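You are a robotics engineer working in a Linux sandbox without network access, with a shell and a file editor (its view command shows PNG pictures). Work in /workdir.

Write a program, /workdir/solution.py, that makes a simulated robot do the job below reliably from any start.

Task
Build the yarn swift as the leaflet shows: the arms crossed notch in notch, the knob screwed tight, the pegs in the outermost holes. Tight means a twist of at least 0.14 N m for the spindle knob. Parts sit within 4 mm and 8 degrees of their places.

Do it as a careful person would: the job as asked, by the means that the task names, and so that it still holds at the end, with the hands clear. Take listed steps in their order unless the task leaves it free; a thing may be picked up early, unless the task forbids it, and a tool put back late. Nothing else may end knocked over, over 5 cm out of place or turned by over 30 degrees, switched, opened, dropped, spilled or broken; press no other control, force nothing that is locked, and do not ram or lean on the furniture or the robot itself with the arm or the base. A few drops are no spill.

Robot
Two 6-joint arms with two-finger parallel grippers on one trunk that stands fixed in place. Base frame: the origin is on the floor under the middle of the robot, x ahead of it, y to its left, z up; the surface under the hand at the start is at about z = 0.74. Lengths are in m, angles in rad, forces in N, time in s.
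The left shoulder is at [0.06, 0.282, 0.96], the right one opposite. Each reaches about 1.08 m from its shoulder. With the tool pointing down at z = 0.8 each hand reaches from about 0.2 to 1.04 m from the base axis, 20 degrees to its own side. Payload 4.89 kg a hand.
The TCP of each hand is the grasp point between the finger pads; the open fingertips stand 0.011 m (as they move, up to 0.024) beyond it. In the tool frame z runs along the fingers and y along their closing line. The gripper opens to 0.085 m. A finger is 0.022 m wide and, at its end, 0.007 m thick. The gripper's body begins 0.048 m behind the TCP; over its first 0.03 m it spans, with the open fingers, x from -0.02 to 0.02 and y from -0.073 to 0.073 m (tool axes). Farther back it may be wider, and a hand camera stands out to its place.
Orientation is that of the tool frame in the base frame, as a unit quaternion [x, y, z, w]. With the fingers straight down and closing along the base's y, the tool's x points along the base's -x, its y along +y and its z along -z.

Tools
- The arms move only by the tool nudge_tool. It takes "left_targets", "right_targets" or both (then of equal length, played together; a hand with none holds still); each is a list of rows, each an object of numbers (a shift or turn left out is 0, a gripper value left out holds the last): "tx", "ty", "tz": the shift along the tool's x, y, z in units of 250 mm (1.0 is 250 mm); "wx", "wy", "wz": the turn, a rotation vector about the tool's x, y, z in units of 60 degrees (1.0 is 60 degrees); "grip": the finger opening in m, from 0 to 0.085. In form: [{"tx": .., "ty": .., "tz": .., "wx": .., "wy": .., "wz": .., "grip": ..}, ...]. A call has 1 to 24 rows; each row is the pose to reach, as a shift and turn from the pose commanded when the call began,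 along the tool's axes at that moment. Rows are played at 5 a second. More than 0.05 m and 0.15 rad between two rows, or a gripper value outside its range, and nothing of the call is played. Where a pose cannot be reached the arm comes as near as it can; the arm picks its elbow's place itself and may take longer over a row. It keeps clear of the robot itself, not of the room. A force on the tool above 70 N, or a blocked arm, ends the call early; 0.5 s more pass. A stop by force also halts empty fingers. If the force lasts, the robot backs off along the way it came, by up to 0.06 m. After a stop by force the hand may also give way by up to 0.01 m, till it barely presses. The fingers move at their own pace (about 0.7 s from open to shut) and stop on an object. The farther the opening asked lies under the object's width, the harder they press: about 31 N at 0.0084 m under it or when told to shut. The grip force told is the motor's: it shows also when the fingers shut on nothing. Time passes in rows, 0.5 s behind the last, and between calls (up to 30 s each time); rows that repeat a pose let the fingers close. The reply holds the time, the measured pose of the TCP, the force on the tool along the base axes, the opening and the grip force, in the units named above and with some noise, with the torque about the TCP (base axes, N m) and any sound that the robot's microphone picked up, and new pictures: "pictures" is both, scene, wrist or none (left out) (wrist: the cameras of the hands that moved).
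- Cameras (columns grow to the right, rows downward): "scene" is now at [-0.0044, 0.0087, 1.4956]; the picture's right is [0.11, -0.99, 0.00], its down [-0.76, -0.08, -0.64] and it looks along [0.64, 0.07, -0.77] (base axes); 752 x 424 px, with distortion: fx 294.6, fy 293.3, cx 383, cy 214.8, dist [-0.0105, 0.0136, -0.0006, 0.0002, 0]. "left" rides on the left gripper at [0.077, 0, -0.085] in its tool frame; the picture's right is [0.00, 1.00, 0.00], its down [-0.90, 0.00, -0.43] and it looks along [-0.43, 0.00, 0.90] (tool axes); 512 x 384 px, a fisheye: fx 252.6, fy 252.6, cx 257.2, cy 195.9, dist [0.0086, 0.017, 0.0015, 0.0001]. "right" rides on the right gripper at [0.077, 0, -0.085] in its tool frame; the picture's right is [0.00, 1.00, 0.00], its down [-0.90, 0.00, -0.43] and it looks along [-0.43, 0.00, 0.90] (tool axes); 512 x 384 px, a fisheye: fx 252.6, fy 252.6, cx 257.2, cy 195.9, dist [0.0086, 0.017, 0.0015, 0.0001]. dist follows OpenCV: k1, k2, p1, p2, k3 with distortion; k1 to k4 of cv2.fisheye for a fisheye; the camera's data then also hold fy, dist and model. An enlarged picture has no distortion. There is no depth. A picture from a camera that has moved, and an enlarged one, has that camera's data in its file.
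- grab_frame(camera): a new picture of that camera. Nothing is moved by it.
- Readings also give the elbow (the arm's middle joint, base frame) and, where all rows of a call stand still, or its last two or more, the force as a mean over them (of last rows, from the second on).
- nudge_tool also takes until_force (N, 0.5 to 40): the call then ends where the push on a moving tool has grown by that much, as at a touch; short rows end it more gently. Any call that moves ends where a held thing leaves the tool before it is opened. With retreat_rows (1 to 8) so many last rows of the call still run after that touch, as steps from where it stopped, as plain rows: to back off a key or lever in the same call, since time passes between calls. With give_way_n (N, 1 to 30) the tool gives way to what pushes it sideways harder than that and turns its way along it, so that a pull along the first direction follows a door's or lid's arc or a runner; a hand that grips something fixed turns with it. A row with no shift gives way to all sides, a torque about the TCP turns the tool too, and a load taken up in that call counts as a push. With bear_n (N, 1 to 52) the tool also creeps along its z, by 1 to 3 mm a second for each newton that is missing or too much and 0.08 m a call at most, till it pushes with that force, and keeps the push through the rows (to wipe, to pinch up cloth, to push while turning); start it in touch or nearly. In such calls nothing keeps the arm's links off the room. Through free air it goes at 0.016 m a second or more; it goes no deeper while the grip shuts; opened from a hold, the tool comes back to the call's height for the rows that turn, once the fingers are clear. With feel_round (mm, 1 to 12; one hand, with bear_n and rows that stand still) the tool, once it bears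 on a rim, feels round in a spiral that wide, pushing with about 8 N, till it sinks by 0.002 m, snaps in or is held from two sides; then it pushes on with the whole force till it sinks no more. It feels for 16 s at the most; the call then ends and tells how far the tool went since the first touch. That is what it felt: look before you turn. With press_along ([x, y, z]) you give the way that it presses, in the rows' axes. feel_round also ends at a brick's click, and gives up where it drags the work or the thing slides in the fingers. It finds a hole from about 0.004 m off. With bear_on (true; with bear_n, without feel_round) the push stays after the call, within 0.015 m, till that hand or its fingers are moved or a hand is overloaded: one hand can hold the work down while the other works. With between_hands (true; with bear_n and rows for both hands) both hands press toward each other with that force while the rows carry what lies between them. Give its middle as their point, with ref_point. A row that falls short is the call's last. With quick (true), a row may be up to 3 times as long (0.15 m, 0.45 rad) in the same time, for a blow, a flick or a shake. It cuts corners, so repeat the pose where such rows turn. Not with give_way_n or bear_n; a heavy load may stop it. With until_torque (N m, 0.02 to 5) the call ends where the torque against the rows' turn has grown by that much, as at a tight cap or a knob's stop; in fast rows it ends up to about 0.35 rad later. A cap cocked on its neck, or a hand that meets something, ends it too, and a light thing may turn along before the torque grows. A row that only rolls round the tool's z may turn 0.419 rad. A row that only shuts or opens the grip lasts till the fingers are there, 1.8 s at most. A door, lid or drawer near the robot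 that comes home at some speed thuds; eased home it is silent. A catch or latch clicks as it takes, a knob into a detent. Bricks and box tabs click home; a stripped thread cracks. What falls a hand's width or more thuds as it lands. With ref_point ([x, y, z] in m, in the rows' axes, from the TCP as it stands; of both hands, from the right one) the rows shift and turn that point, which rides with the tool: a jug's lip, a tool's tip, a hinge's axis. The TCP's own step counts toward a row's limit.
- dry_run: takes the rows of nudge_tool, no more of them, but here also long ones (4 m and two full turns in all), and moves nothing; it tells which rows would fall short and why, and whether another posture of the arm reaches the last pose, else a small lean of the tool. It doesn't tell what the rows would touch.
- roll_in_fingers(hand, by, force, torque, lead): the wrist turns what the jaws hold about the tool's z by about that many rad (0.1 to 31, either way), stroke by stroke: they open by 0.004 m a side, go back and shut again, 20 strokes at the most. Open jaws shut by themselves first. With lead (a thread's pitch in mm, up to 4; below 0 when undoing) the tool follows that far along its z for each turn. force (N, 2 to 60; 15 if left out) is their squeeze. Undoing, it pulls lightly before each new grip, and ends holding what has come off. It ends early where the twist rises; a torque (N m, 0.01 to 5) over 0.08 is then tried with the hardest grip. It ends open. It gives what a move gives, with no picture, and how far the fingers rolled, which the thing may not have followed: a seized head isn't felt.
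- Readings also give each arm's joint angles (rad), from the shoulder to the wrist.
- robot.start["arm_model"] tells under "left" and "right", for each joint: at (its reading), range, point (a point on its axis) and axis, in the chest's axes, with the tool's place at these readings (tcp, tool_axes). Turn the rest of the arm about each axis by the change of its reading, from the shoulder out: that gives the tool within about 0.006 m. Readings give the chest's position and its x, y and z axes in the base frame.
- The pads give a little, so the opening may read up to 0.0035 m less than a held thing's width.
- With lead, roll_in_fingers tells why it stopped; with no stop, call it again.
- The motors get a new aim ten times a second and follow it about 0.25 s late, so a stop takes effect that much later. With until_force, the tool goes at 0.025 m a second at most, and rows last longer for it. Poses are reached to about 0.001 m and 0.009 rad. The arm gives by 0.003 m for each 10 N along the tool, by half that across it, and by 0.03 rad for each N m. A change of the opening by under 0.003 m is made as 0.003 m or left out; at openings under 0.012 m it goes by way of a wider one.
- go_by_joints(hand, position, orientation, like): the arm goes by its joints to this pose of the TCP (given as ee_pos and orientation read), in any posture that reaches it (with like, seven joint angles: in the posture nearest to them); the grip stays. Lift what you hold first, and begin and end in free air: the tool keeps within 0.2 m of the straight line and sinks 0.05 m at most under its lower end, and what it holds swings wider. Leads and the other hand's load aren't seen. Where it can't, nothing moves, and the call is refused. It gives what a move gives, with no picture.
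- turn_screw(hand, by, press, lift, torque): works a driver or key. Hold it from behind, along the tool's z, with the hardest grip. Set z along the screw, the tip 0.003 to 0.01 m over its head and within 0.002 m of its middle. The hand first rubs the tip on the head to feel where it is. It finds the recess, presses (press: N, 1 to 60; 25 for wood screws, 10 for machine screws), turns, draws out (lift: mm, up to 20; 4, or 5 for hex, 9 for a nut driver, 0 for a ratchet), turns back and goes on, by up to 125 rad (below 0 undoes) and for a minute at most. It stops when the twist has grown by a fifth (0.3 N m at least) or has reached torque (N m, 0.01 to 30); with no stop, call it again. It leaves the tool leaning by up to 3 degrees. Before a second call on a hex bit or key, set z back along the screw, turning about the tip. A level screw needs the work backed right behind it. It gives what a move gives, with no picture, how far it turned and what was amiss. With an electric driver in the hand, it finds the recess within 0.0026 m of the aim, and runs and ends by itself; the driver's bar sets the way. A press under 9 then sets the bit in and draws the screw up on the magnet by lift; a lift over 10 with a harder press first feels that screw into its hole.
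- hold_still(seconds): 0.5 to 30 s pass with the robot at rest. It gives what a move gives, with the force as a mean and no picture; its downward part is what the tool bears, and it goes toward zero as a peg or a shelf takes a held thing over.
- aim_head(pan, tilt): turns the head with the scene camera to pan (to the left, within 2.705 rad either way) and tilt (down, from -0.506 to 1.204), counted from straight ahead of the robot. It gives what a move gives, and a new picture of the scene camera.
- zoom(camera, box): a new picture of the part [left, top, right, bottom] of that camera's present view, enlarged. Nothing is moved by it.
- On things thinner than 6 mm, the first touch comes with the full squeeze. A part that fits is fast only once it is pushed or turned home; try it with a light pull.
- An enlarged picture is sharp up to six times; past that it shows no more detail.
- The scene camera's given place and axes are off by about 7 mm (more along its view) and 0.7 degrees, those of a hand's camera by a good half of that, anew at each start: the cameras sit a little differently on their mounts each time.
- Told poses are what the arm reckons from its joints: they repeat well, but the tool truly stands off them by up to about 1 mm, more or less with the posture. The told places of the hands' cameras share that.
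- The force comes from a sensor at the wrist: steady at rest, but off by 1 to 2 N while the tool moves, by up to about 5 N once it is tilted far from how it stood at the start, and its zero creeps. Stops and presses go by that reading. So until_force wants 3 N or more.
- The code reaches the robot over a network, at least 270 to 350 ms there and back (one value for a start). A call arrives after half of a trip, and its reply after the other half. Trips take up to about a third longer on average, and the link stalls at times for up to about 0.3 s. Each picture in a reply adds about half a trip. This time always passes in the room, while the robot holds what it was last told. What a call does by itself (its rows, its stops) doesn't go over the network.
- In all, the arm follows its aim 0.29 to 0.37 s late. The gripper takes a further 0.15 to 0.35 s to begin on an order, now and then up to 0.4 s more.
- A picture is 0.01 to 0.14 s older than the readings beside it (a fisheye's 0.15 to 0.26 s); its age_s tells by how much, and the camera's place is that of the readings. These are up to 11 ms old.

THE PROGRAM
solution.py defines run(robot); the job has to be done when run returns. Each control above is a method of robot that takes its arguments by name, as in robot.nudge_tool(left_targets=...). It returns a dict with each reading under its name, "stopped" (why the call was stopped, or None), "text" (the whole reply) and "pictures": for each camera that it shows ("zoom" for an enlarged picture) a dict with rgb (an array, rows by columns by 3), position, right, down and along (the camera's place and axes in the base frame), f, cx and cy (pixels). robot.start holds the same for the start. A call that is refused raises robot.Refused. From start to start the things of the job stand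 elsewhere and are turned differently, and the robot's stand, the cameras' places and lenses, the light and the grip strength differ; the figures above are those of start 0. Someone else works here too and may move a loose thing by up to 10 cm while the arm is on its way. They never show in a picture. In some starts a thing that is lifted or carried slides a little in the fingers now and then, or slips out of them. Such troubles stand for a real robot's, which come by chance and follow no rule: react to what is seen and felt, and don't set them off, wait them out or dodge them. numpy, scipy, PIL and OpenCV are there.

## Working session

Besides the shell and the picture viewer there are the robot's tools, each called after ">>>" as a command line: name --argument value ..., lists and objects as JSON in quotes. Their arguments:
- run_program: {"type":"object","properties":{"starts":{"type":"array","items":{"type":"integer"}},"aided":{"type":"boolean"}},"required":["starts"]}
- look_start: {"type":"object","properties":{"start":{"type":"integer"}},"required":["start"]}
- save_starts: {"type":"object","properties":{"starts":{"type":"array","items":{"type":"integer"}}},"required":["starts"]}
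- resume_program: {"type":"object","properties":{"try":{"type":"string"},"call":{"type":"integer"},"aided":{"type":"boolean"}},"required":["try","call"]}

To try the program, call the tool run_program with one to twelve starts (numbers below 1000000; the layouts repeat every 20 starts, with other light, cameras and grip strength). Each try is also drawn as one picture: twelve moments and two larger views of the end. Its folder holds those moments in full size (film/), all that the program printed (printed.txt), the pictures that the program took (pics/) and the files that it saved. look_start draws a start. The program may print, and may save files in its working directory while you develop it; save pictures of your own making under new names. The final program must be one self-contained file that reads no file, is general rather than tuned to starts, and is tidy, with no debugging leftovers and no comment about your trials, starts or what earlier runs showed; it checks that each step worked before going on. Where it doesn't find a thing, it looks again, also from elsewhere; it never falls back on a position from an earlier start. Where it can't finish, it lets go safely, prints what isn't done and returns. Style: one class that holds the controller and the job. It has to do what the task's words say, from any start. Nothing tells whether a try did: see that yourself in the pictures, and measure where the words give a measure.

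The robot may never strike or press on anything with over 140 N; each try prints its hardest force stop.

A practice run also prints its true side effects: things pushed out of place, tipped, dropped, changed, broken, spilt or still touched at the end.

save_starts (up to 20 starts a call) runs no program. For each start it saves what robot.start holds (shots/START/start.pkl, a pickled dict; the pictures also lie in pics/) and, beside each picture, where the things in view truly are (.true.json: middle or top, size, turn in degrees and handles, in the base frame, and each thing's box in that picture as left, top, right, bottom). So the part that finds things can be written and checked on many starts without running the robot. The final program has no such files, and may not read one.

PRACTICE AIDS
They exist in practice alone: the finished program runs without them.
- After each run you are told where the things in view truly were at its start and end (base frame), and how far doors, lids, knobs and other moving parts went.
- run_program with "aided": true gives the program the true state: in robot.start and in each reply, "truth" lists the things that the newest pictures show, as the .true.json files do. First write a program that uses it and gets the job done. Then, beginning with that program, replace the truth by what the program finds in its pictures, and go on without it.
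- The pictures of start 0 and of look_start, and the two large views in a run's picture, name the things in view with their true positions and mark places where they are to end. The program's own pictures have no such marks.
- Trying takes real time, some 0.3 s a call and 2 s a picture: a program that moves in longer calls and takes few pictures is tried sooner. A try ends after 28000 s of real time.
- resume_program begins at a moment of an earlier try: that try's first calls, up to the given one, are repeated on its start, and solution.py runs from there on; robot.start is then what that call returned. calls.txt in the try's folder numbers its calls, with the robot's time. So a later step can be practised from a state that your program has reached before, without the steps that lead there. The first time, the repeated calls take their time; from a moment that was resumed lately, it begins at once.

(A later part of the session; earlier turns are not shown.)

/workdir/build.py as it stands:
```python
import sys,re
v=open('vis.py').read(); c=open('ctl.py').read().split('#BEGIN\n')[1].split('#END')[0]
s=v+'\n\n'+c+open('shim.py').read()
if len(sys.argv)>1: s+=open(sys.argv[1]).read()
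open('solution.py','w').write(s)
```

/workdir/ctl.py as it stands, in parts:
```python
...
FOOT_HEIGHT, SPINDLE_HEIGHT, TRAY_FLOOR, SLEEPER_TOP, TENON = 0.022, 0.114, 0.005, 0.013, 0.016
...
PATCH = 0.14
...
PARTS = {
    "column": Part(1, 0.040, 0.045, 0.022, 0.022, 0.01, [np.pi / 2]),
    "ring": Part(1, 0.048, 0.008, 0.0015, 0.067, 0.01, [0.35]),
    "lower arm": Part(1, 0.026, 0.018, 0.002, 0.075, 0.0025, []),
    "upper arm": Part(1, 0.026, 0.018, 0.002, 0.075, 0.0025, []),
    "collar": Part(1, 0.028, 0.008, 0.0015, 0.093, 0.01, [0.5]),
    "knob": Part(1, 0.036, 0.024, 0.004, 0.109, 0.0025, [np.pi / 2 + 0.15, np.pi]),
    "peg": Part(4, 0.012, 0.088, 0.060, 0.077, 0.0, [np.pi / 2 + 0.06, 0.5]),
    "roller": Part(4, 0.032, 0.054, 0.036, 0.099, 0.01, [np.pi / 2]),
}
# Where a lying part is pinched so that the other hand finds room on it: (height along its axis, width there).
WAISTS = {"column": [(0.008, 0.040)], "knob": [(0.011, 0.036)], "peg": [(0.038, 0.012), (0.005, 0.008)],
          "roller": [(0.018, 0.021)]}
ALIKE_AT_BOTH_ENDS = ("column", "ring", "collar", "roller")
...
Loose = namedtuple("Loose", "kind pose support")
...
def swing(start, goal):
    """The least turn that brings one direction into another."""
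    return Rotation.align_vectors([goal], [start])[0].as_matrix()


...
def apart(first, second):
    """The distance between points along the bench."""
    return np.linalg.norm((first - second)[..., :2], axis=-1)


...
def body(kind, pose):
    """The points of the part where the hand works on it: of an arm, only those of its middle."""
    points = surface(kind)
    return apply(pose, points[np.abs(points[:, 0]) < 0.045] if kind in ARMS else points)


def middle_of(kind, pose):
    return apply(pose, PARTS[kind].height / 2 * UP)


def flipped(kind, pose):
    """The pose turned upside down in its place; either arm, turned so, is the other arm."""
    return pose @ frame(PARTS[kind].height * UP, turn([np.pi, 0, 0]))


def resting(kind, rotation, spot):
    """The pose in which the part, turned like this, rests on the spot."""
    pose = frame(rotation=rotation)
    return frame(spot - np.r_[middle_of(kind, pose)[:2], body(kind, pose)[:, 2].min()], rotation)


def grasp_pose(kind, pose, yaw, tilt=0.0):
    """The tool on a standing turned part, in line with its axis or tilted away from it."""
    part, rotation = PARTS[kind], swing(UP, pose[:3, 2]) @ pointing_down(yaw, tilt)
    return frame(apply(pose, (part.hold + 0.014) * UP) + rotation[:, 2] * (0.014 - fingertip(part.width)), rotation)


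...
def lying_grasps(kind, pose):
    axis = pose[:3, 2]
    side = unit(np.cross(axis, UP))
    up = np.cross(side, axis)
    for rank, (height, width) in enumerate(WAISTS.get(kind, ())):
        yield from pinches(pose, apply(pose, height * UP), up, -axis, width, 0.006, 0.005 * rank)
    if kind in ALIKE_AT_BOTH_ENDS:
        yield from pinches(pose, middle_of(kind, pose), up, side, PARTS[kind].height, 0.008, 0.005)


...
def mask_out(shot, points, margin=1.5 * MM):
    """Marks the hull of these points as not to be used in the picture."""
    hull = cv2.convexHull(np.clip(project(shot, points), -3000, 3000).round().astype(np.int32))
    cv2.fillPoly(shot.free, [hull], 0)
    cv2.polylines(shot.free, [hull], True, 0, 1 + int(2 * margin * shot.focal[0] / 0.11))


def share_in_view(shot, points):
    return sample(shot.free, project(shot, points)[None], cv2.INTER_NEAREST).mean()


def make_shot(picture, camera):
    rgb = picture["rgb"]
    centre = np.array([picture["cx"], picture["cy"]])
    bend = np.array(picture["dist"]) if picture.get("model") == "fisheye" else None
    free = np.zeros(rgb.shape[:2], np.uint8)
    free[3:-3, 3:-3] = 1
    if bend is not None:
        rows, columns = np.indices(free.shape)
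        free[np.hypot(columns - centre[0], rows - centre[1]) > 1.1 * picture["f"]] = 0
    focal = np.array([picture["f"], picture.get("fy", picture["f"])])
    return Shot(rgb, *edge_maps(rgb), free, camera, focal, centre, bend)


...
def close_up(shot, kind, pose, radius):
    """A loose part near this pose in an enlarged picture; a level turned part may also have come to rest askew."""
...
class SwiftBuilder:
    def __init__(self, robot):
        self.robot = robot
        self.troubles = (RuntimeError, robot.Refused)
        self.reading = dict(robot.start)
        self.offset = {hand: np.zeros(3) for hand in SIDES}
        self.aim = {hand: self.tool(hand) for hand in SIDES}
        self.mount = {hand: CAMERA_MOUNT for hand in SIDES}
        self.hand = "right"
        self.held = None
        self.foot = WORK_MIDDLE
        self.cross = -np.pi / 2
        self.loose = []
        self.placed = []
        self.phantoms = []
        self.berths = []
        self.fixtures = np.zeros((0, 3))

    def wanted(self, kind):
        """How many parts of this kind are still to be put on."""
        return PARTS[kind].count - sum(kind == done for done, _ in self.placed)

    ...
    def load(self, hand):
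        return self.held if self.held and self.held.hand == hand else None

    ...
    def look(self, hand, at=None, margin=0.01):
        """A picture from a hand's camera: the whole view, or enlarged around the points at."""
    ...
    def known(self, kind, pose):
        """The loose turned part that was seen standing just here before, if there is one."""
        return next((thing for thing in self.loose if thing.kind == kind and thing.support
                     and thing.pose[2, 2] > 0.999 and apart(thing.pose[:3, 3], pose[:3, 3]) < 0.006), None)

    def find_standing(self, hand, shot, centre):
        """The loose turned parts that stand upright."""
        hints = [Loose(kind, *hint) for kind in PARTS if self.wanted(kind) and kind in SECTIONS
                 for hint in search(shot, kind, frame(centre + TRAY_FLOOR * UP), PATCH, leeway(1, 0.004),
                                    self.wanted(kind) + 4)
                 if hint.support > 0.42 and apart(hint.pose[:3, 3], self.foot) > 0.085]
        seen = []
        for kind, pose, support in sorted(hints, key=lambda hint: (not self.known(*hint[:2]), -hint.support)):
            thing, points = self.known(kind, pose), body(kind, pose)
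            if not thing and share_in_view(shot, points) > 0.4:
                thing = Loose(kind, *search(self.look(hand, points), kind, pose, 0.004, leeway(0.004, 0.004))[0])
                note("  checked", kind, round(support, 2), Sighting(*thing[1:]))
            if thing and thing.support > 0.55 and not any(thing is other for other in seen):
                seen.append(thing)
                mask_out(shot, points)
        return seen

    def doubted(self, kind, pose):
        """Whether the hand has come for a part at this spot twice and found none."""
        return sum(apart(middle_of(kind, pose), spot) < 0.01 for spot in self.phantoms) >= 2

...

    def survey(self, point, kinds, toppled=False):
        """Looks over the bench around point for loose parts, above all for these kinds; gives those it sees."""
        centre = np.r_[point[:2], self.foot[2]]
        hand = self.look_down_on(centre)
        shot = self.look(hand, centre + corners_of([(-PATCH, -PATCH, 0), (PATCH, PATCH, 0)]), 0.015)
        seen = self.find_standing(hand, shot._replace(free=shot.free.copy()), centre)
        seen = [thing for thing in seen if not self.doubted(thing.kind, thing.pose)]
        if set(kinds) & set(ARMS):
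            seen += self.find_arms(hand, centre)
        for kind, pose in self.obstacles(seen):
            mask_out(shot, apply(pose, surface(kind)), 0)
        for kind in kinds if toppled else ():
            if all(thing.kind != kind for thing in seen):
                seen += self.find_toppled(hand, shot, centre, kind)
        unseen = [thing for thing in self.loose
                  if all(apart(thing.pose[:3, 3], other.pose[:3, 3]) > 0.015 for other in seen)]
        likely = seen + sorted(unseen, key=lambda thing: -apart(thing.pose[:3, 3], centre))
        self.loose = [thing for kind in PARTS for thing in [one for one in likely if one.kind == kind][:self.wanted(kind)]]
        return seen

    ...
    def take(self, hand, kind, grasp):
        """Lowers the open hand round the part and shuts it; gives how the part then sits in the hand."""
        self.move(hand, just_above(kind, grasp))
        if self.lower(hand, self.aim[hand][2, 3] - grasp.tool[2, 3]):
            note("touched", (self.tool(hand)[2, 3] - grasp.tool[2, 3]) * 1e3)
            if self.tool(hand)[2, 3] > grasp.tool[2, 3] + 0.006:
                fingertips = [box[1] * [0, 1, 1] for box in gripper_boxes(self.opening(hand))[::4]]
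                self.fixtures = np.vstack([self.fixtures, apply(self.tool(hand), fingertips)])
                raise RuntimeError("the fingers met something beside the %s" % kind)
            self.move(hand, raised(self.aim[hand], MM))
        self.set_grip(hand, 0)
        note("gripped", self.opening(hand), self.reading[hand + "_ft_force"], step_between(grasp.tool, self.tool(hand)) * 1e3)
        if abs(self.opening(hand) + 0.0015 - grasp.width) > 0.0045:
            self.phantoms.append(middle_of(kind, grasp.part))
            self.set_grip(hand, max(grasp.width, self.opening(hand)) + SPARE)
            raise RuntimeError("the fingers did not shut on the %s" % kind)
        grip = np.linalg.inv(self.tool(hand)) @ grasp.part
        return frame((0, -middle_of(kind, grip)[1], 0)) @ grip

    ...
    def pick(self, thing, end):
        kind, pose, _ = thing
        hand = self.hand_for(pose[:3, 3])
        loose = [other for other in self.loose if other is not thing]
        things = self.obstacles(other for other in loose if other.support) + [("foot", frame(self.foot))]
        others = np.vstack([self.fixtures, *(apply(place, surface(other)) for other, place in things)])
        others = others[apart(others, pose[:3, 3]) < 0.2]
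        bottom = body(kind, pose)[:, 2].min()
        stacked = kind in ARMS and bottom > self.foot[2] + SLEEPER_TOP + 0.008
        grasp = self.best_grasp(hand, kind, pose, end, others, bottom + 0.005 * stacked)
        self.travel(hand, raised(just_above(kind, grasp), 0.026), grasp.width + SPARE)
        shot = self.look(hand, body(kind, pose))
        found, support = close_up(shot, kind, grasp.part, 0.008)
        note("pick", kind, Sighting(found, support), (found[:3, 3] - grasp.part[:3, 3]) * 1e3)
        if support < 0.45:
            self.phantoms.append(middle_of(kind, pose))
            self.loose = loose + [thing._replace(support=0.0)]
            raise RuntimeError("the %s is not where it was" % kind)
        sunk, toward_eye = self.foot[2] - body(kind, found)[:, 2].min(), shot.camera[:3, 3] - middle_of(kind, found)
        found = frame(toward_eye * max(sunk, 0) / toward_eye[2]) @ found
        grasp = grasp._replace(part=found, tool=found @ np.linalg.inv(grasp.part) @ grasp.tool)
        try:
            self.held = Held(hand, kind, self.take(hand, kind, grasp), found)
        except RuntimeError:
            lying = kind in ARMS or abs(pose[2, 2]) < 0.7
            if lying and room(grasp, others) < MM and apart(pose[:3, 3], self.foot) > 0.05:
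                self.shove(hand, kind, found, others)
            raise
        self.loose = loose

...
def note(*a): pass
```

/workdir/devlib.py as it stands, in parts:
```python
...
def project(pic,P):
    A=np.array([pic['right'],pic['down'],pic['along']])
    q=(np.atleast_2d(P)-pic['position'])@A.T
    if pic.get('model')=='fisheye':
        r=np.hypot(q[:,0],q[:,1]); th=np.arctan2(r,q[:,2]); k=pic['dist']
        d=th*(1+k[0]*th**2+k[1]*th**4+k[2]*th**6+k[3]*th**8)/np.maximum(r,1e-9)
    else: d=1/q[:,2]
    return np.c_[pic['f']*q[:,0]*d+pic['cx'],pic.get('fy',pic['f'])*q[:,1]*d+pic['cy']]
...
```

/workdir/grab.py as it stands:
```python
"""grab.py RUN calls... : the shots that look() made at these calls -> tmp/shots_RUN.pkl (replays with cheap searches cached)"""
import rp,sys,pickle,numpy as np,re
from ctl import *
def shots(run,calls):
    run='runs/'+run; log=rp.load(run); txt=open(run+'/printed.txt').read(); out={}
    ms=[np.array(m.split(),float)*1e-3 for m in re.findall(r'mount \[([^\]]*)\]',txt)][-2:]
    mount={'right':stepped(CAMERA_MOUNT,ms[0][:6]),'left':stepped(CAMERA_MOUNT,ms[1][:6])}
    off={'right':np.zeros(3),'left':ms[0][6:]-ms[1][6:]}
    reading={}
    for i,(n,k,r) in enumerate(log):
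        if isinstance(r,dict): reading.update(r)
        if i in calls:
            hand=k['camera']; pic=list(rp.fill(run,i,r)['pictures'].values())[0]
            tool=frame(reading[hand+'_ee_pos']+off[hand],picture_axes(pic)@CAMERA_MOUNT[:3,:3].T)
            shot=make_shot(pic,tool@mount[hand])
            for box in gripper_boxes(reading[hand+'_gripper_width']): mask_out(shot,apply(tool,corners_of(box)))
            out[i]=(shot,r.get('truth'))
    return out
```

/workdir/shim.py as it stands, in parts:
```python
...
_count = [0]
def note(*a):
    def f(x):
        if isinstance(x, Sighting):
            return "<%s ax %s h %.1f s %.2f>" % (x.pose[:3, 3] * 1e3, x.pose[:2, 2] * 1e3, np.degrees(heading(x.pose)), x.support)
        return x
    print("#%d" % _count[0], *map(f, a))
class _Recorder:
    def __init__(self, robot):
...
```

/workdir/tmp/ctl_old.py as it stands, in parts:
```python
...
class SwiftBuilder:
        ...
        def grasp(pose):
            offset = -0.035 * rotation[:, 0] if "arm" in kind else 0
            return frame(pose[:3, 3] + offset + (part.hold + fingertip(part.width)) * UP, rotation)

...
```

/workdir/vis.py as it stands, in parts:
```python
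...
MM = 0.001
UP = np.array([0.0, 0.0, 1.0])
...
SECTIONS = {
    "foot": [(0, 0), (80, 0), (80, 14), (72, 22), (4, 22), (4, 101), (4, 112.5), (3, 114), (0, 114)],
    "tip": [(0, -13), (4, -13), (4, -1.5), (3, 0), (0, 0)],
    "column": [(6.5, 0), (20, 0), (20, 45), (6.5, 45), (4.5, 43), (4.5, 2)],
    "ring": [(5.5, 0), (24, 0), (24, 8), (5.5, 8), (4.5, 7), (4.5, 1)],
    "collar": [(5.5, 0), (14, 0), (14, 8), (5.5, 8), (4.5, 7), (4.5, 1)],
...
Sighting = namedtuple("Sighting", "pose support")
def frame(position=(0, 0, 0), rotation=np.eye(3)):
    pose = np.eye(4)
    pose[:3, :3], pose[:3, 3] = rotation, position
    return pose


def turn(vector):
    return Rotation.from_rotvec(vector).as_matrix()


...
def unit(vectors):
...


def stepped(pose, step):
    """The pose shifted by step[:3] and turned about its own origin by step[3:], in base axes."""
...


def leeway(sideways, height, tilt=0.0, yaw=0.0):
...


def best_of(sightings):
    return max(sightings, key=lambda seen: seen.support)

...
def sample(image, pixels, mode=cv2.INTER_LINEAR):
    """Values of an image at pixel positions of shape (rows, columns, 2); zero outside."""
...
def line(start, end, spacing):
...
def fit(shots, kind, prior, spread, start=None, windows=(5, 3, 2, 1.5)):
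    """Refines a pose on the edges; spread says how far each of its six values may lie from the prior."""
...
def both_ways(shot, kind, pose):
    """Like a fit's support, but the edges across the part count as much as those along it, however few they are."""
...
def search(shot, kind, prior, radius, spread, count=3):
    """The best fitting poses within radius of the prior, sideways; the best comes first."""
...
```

```bash
cd /workdir && cat > t29.py <<'E'
import grab,re,rp,glob
from ctl import *
np.set_printoptions(precision=2,suppress=True,linewidth=200)
def tint(shot,kind,pose):
    red,green,blue=np.log(np.median(sample(shot.rgb,project(shot,body(kind,pose))[None])[0],axis=0)+5)
    return np.array([red-green,green-blue,green/4])
def pose_of(m,kind,mid=None):
    p=np.array(m[0].split(),float)*1e-3; a=np.array(m[1].split(),float)*1e-3; z=np.sqrt(max(1-a@a,0))
    best=[frame(p,swing(UP,unit(np.r_[a,s*z]))) for s in (1,-1)]
    return best[0] if mid is None else min(best,key=lambda q:np.linalg.norm(middle_of(kind,q)-mid))
P=r'<\[([^\]]*)\] ax \[([^\]]*)\] h \S+ s (\S+)>'
for run in sorted(glob.glob('runs/019_*')):
    run=run[5:]; txt=open('runs/'+run+'/printed.txt').read(); items=[]
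    for m in re.finditer(r'#(\d+)   checked (\w+) \S+ '+P,txt):
        if float(m[5])>0.55: items.append((int(m[1]),'S',m[2],pose_of((m[3],m[4]),m[2]),float(m[5])))
    for m in re.finditer(r'#(\d+)   toppled (\w+) '+P+' '+P+r' \[([^\]]*)\]',txt):
        if float(m[8])>0.5: items.append((int(m[1]),'T',m[2],pose_of((m[6],m[7]),m[2],np.array(m[9].split(),float)*1e-3),float(m[8])))
    S=grab.shots(run,[i[0] for i in items]); log=rp.load('runs/'+run); ref={}
    print(run); line={}
    for c,w,kind,pose,s in sorted(items,key=lambda i:i[0]):
        t=tint(S[c][0],kind,pose)
        real=any(np.linalg.norm(np.array(x['centre'])-middle_of(kind,pose))<0.012 and kind in x['name'] for x in S[c][1])
        if kind not in ref: ref[kind]=t; line[kind]='  %s %s:'%(kind,t)
        else: line[kind]+=' %s%s%s%.2f'%(w,log[c][1]['camera'][0],'' if real else '!',np.linalg.norm(t-ref[kind]))
    print('\n'.join(line.values()))
E
python3 t29.py
```

```text
019_start0
  column [0.27 0.26 1.13]:
  peg [0.31 0.36 1.12]: Sl0.04 Sr0.04 Sr0.11 Sl0.04
  ring [0.27 0.8  1.24]:
  roller [1.03 0.09 1.06]: Sl0.14 Sr0.13 Sr0.12 Tl0.03
  knob [0.31 0.28 1.14]: Sr0.09 Sr0.08 Sr0.06 Sr0.09 Sr0.09 Sr0.08 Tr0.05
  collar [0.01 0.02 1.34]:
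019_start10
  column [0.27 0.32 1.07]:
  ring [0.31 0.97 1.13]:
  roller [0.94 0.1  1.05]: Sl0.18 Sr0.20 Sr0.06 Tr0.13
  peg [0.35 0.39 1.04]: Sl0.05 Sr0.10 Sr0.01 Tl0.02
  knob [0.31 0.32 1.08]:
  collar [-0.02  0.02  1.34]:
019_start2
  column [0.34 0.29 1.07]: Tl0.11
  ring [0.37 0.96 1.11]:
  peg [0.38 0.45 1.07]: Sl0.09 Sr0.10 Sr0.14
  roller [1.06 0.14 1.05]: Sl0.10 Sr0.06 Sr0.24
  knob [0.33 0.3  1.1 ]:
  collar [-0.03 -0.01  1.33]:
019_start5
  column [0.27 0.21 1.14]:
  roller [0.88 0.04 1.06]: Sl0.20 Sr0.07 Sr0.10
  ring [0.31 0.77 1.21]:
  peg [0.34 0.36 1.07]: Sl0.06 Sr0.03 Sr0.08
  knob [0.32 0.26 1.16]:
  collar [0.01 0.03 1.37]:
019_start7
  ring [0.38 0.97 1.09]:
  column [0.35 0.27 1.07]: Tl0.11
  peg [0.38 0.39 1.05]: Sl0.07 Sr0.11 Sr0.05 Tr0.11 Tl!0.32 Tl!0.32 Tl!0.68 Tl!0.36 Tr!0.32 Tr!0.26 Tr!0.70 Tr!0.35 Tr!0.23 Tr!0.71 Tl!0.33 Tl!0.35 Tl!0.86
  roller [0.85 0.08 1.07]: Sl0.21 Sr0.24 Sr0.21
  collar [-0.    0.01  1.38]: Sr0.03
  knob [0.34 0.26 1.16]: Sr0.09
019_start9
  column [0.33 0.32 1.08]:
  ring [0.39 0.95 1.14]: Sl0.37 Sl0.16
  peg [0.43 0.45 1.06]: Sl0.03 Sr0.12 Sr0.18
  roller [0.95 0.16 1.04]: Sl0.18 Sr0.21 Sr0.06
  collar [-0.02  0.    1.36]:
  knob [0.37 0.39 1.17]:
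```

```bash
cd /workdir && cat > t30.py <<'E'
import grab,re,rp,glob
from ctl import *
np.set_printoptions(precision=2,suppress=True,linewidth=200)
P=r'<\[([^\]]*)\] ax \[([^\]]*)\] h \S+ s (\S+)>'
for run in sorted(glob.glob('runs/019_*')):
    run=run[5:]; txt=open('runs/'+run+'/printed.txt').read()
    items=[(int(m[1]),np.array(m[2].split(),float)*1e-3,float(m[4])) for m in re.finditer(r'#(\d+)   checked knob \S+ '+P,txt) if float(m[4])>0.5]
    S=grab.shots(run,[i[0] for i in items])
    for c,p,s in items:
        up=close_up(S[c][0],'knob',frame(p),0.004); d=close_up(S[c][0],'knob',flipped('knob',frame(p)),0.004)
        t=[x for x in S[c][1] if 'knob' in x['name']][0]
        print(run,c,t['tilt'],s,'up %.2f down %.2f'%(up.support,d.support),np.degrees(np.arccos(d.pose[2,2])).round(),(middle_of('knob',d.pose)-t['centre'])*1e3)
E
python3 t30.py
```

```text
019_start0 44 0 0.77 up 0.78 down 0.48 179.0 [-0.51 -0.5  -5.51]
019_start0 200 180 0.67 up 0.67 down 0.82 180.0 [ 0.12 -0.34 -0.79]
019_start0 258 180 0.71 up 0.71 down 0.79 180.0 [ 0.36  0.06 -1.45]
019_start0 302 180 0.7 up 0.70 down 0.79 180.0 [-0.22  0.21 -1.16]
019_start0 360 180 0.71 up 0.71 down 0.79 180.0 [-0.1   0.21 -0.16]
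019_start0 418 180 0.71 up 0.71 down 0.79 180.0 [-0.15  0.18 -0.76]
019_start0 476 180 0.7 up 0.70 down 0.78 180.0 [ 0.13  0.06 -0.47]
019_start0 534 167 0.54 up 0.56 down 0.81 167.0 [-0.29  0.15 -1.47]
019_start10 45 0 0.9 up 0.91 down 0.45 179.0 [-0.15  0.42 -3.06]
019_start2 45 0 0.94 up 0.94 down 0.47 179.0 [ 0.   -0.13 -2.2 ]
019_start5 43 0 0.92 up 0.93 down 0.41 180.0 [ 1.18  0.25 -4.97]
019_start7 46 0 0.87 up 0.87 down 0.48 179.0 [0.08 1.03 1.02]
019_start7 197 0 0.9 up 0.89 down 0.45 179.0 [-0.86  0.24 -1.33]
019_start9 44 0 0.88 up 0.88 down 0.39 179.0 [-0.11  0.15 -2.96]
```

```bash
cd /workdir && python3 - <<'E'
s=open('ctl.py').read()
def rep(a,b):
    global s
    assert s.count(a)==1,(s.count(a),a)
    s=s.replace(a,b)
rep('0.022, 0.022, 0.01, [np.pi / 2]),','0.022, 0.022, 0.01, [0.4, 1.2, np.pi / 2]),')
rep('0.067, 0.01, [0.35]),','0.067, 0.01, np.arange(0.3, 1.6, 0.25)),')
rep('0.093, 0.01, [0.5]),','0.093, 0.01, np.arange(0.3, 1.6, 0.25)),')
rep('0.0025, [np.pi / 2 + 0.15, np.pi]),','0.0025, np.arange(0.3, 3.1, 0.25)),')
rep('0.0, [np.pi / 2 + 0.06, 0.5]),','0.0, [0.5, 1.35, 1.63, 1.9]),')
rep('0.099, 0.01, [np.pi / 2]),','0.099, 0.01, [0.4, 1.2, np.pi / 2]),')
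rep('''WAISTS = {"column": [(0.008, 0.040)], "knob": [(0.011, 0.036)], "peg": [(0.038, 0.012), (0.005, 0.008)],
          "roller": [(0.018, 0.021)]}''','''WAISTS = {"column": [(0.008, 0.040)], "ring": [(0.004, 0.048)], "collar": [(0.004, 0.028)], "knob": [(0.011, 0.036)],
          "peg": [(0.038, 0.012), (0.005, 0.008)], "roller": [(0.018, 0.021)]}''')
rep("enumerate(WAISTS.get(kind, ()))","enumerate(WAISTS[kind])")
rep('''def grasp_pose(kind''','''def toppled_poses(kind, spot):
    """Poses in which a fallen part may rest on the spot, close enough together for a fit to begin from."""
    step = 0.1 if kind == "peg" else 0.2
    return [resting(kind, turn(yaw * UP) @ turn([fall, 0, 0]), spot)
            for fall in PARTS[kind].falls for yaw in np.arange(0, 2 * np.pi, step / np.sin(fall))]


def grasp_pose(kind''')
rep('''def make_shot(''','''def tint(shot, kind, pose):
    """The part's colour in the picture, in a form that changes little with the light."""
    red, green, blue = np.log(np.median(sample(shot.rgb, project(shot, body(kind, pose))[None])[0], axis=0) + 5)
    return np.array([red - green, green - blue, green / 4])


def make_shot(''')
rep('''        self.phantoms = []
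''','''        self.tints = {}
        self.phantoms = []
''')
a=s.index('    def find_standing('); b=s.index('    def survey(')
s=s[:a]+'''    def confirm(self, hand, kind, pose):
        """The part that seems to stand here, as an enlarged picture shows it; a knob may stand on its head."""
        shot = self.look(hand, body(kind, pose))
        found = search(shot, kind, pose, 0.004, leeway(0.004, 0.004))[0]
        if kind == "knob":
            found = best_of([found, close_up(shot, kind, flipped(kind, pose), 0.004)])
        if found.support > 0.7:
            self.tints[kind] = tint(shot, kind, found.pose)
        note("  checked", kind, found)
        return Loose(kind, *found)

    def find_standing(self, hand, shot, centre):
        """The loose turned parts that stand upright."""
        hints = [Loose(kind, *hint) for kind in PARTS if self.wanted(kind) and kind in SECTIONS
                 for hint in search(shot, kind, frame(centre + TRAY_FLOOR * UP), PATCH, leeway(1, 0.004),
                                    self.wanted(kind) + 4)]
        hints += [Loose(kind, *fit([shot], kind, pose, leeway(MM, MM))) for kind, pose, _ in self.loose
                  if kind in SECTIONS and self.known(kind, pose)]
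        hints = [hint for hint in hints if hint.support > 0.42 and apart(hint.pose[:3, 3], self.foot) > 0.085]
        seen = []
        for kind, pose, _ in sorted(hints, key=lambda hint: (not self.known(*hint[:2]), -hint.support)):
            if share_in_view(shot, body(kind, pose)) > 0.4:
                thing = self.known(kind, pose) or self.confirm(hand, kind, pose)
                if thing.support - self.doubt(kind, thing.pose) > 0.55:
                    seen.append(thing)
                    mask_out(shot, body(kind, pose))
        return seen

    def doubt(self, kind, pose):
        """It grows with each time that the hand has come for such a part about here and found none."""
        return 0.1 * sum(kind == sought and apart(middle_of(kind, pose), spot) < 0.025 for sought, spot in self.phantoms)

    def credit(self, shot, kind, pose):
        """How far the picture bears out a toppled part: by its edges, and less if the colour isn't the part's own."""
        colour = tint(shot, kind, pose)
        strangeness = max(np.linalg.norm(colour - self.tints.get(kind, colour)) - 0.1, 0)
        return (both_ways(shot, kind, pose) - 0.7 * strangeness) * share_in_view(shot, body(kind, pose)) ** 0.5

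    def look_closer(self, hand, kind, pose):
        """The toppled part that may lie about here, as an enlarged picture shows it."""
        shot = self.look(hand, body(kind, pose), 0.015)
        across = unit(np.cross(UP, pose[:3, 2]))
        starts = [stepped(pose, np.r_[0, 0, 0, pitch * across + yaw * UP])
                  for pitch in (0, -0.2, 0.2) for yaw in (0, -0.08, 0.08)]
        starts += [flipped(kind, start) for start in starts if kind == "knob"]
        starts = [frame(middle_of(kind, pose) - middle_of(kind, start)) @ start for start in starts]
        fitted = [close_up(shot, kind, start, 0.004).pose for start in starts]
        return best_of(Loose(kind, found, self.credit(shot, kind, found) - self.doubt(kind, found)) for found in fitted)

    def find_toppled(self, hand, shot, centre, kind):
        """A loose part of this kind that has fallen over, as a list of one or none."""
        hints = [Sighting(pose, self.credit(shot, kind, pose)) for prior in toppled_poses(kind, centre + TRAY_FLOOR * UP)
                 for pose, _ in search(shot, kind, prior, PATCH, leeway(1, 0.004, 0.06, 0.1), 5)]
        checked = []
        for pose, support in sorted(hints, key=lambda hint: -hint.support):
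            if support < 0.35 or len(checked) == 4 or any(thing.support > 0.7 for thing in checked):
                break
            if all(apart(middle_of(kind, pose), middle_of(kind, thing.pose)) > 0.012 for thing in checked):
                checked.append(self.look_closer(hand, kind, pose))
                note("  toppled", kind, Sighting(pose, support), Sighting(*checked[-1][1:]), middle_of(kind, checked[-1].pose) * 1e3)
        return [best_of(checked)] if any(thing.support > 0.55 for thing in checked) else []

'''+s[b:]
rep('''        seen = [thing for thing in seen if not self.doubted(thing.kind, thing.pose)]
''','')
rep("self.phantoms.append(middle_of(kind, grasp.part))","self.phantoms.append((kind, middle_of(kind, grasp.part)))")
rep("self.phantoms.append(middle_of(kind, pose))","self.phantoms.append((kind, middle_of(kind, pose)))")
open('ctl.py','w').write(s)
E
cat > t31.py <<'E'
import grab,time,sys,rp,re
import ctl
from ctl import *
np.set_printoptions(precision=0,suppress=True)
cases={'a':(('019_start5','collar',[153,155,157]),('019_start7','peg',[261,310,324]),('019_start10','peg',[]),('019_start2','column',[])),'b':(('019_start9','knob',[194]),('019_start2','knob',[202,207]),('019_start7','column',[]),('019_start10','roller',[]),('019_start0','roller',[]))}[sys.argv[1]]
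P=r'<\[([^\]]*)\] ax \[([^\]]*)\] h \S+ s (\S+)>'
for run,kind,calls in cases:
    txt=open('runs/'+run+'/printed.txt').read(); log=rp.load('runs/'+run)
    if not calls:
        c=int(re.search(r'#(\d+)   toppled '+kind,txt)[1]); calls=[max(i for i in range(c) if log[i][0]=='zoom' and log[i-1][0]=='nudge_tool')]
    m=[m for m in re.finditer(r'#(\d+)   checked %s \S+ '%kind+P,txt) if float(m[4])>0.7][0]
    S=grab.shots(run,calls+[int(m[1])])
    b=SwiftBuilder.__new__(SwiftBuilder); b.tints={kind:tint(S[int(m[1])][0],kind,frame(np.array(m[2].split(),float)*1e-3))}
    for c in calls:
        shot,truth=S[c]; t=[t for t in truth if kind in t['name'] and t['tilt']>5]
        p=log[c-1][2][log[c][1]['camera']+'_ee_pos']
        centre=np.array([p[0]-0.017,p[1],0.74]); t0=time.time()
        Q=toppled_poses(kind,centre+TRAY_FLOOR*UP)
        hints=[Sighting(pose,b.credit(shot,kind,pose)) for prior in Q for pose,_ in search(shot,kind,prior,PATCH,leeway(1,0.004,0.06,0.1),5)]
        print(run,c,kind,len(Q),'%.0fs'%(time.time()-t0),[(x['centre'],x['tilt']) for x in t])
        seen=[]
        for h in sorted(hints,key=lambda h:-h.support):
            m=middle_of(kind,h.pose)
            if all(apart(m,o)>0.012 for o in seen):
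                seen.append(m); print('    ',m*1e3,'tilt %.0f'%np.degrees(np.arccos(h.pose[2,2])),'%.2f'%h.support,end='')
            if len(seen)==4: break
        print()
E
python3 t31.py a > tmp/o1.txt 2>&1 & python3 t31.py b > tmp/o2.txt 2>&1; wait; cat tmp/o1.txt tmp/o2.txt
```

```text
019_start5 153 collar 141 12s [([0.406, -0.384, 0.758], 113)]
     [ 406. -383.  759.] tilt 80 0.62     [ 343. -432.  759.] tilt 93 0.54     [ 343. -450.  759.] tilt 93 0.41     [ 343. -491.  759.] tilt 93 0.36
019_start5 155 collar 141 17s [([0.406, -0.384, 0.758], 113)]
     [ 561. -326.  759.] tilt 76 0.45     [ 476. -128.  759.] tilt 66 0.40     [ 411. -383.  758.] tilt 47 0.36     [ 606. -140.  760.] tilt 75 0.29
019_start5 157 collar 141 19s [([0.406, -0.384, 0.758], 113)]
     [ 343. -175.  759.] tilt 94 0.60     [ 422. -127.  759.] tilt 77 0.54     [ 471. -127.  759.] tilt 77 0.48     [436.  12. 759.] tilt 76 0.45
019_start7 261 peg 216 69s [([0.708, -0.17, 0.749], 94)]
     [ 707. -171.  752.] tilt 94 0.54     [ 817. -214.  785.] tilt 29 0.36     [603. -83. 785.] tilt 29 0.35     [ 598. -310.  785.] tilt 28 0.32
019_start7 310 peg 216 70s []
     [596.  96. 754.] tilt 93 0.36     [469. -40. 754.] tilt 92 0.32     [680. 100. 753.] tilt 94 0.31     [547. 176. 760.] tilt 78 0.31
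019_start7 324 peg 216 67s []
     [ 470. -155.  786.] tilt 27 0.41     [ 456. -134.  785.] tilt 30 0.39     [422. -40. 754.] tilt 93 0.38     [470. -42. 765.] tilt 108 0.34
019_start10 336 peg 216 30s [([0.653, 0.383, 0.765], 110)]
     [654. 382. 763.] tilt 110 0.77     [633. 455. 753.] tilt 94 0.33     [624. 360. 785.] tilt 30 0.28     [643. 373. 753.] tilt 94 0.27
019_start2 82 column 75 10s [([0.446, 0.473, 0.765], 90)]
     [446. 473. 764.] tilt 90 0.92     [423. 319. 764.] tilt 89 0.48     [557. 398. 774.] tilt 67 0.32     [455. 322. 765.] tilt 89 0.31
019_start9 194 knob 256 49s [([0.571, -0.237, 0.761], 42)]
     [ 571. -237.  761.] tilt 44 0.67     [ 696. -280.  761.] tilt 32 0.33     [ 693. -382.  762.] tilt 47 0.29     [ 694. -292.  763.] tilt 132 0.25
019_start2 202 knob 256 58s [([0.515, 0.063, 0.757], 82)]
     [ 546. -172.  762.] tilt 45 0.44     [533.  27. 764.] tilt 116 0.28     [ 547. -191.  758.] tilt 160 0.28     [ 557. -209.  763.] tilt 103 0.27
019_start2 207 knob 256 65s [([0.515, 0.063, 0.757], 82)]
     [513.  65. 764.] tilt 61 0.42     [503. 123. 761.] tilt 147 0.28     [453.  90. 761.] tilt 32 0.21     [505. 137. 760.] tilt 17 0.20
019_start7 81 column 75 23s [([0.428, 0.21, 0.763], 90)]
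     [428. 210. 762.] tilt 90 0.90     [421.  94. 764.] tilt 91 0.43     [433.  45. 763.] tilt 93 0.41     [415. 215. 765.] tilt 90 0.27
019_start10 385 roller 75 27s [([0.71, -0.38, 0.76], 90)]
     [ 709. -380.  760.] tilt 92 0.69     [ 715. -369.  776.] tilt 23 0.05     [ 585. -272.  771.] tilt 69 -0.11     [ 696. -380.  760.] tilt 91 -0.13
019_start0 707 roller 75 23s [([0.727, 0.446, 0.76], 90)]
     [726. 446. 759.] tilt 91 0.74     [719. 460. 776.] tilt 23 0.25     [751. 404. 761.] tilt 90 -0.15     [849. 349. 776.] tilt 22 -0.16
```

```bash
cd /workdir && python3 - <<'E'
s=open('shim.py').read()
s=s.replace('''    print("#%d" % _count[0], *map(f, a))
''','''    with open("notes.txt", "a") as _f: _print("#%d" % _count[0], *map(f, a), file=_f)
_print = print
def print(*a):
    _print(*a); note(*a)
''')
open('shim.py','w').write(s)
s=open('grab.py').read()
s=s.replace("txt=open(run+'/printed.txt').read()","txt=open(run+('/notes.txt' if os.path.exists(run+'/notes.txt') else '/printed.txt')).read()").replace("import rp,","import os,rp,")
open('grab.py','w').write(s)
E
python3 build.py && python3 -c "import solution" && df -h /workdir | tail -1 && du -sh runs
```

```text
/dev/vda        252G  2.3G   79G   3% /
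446M	runs
```

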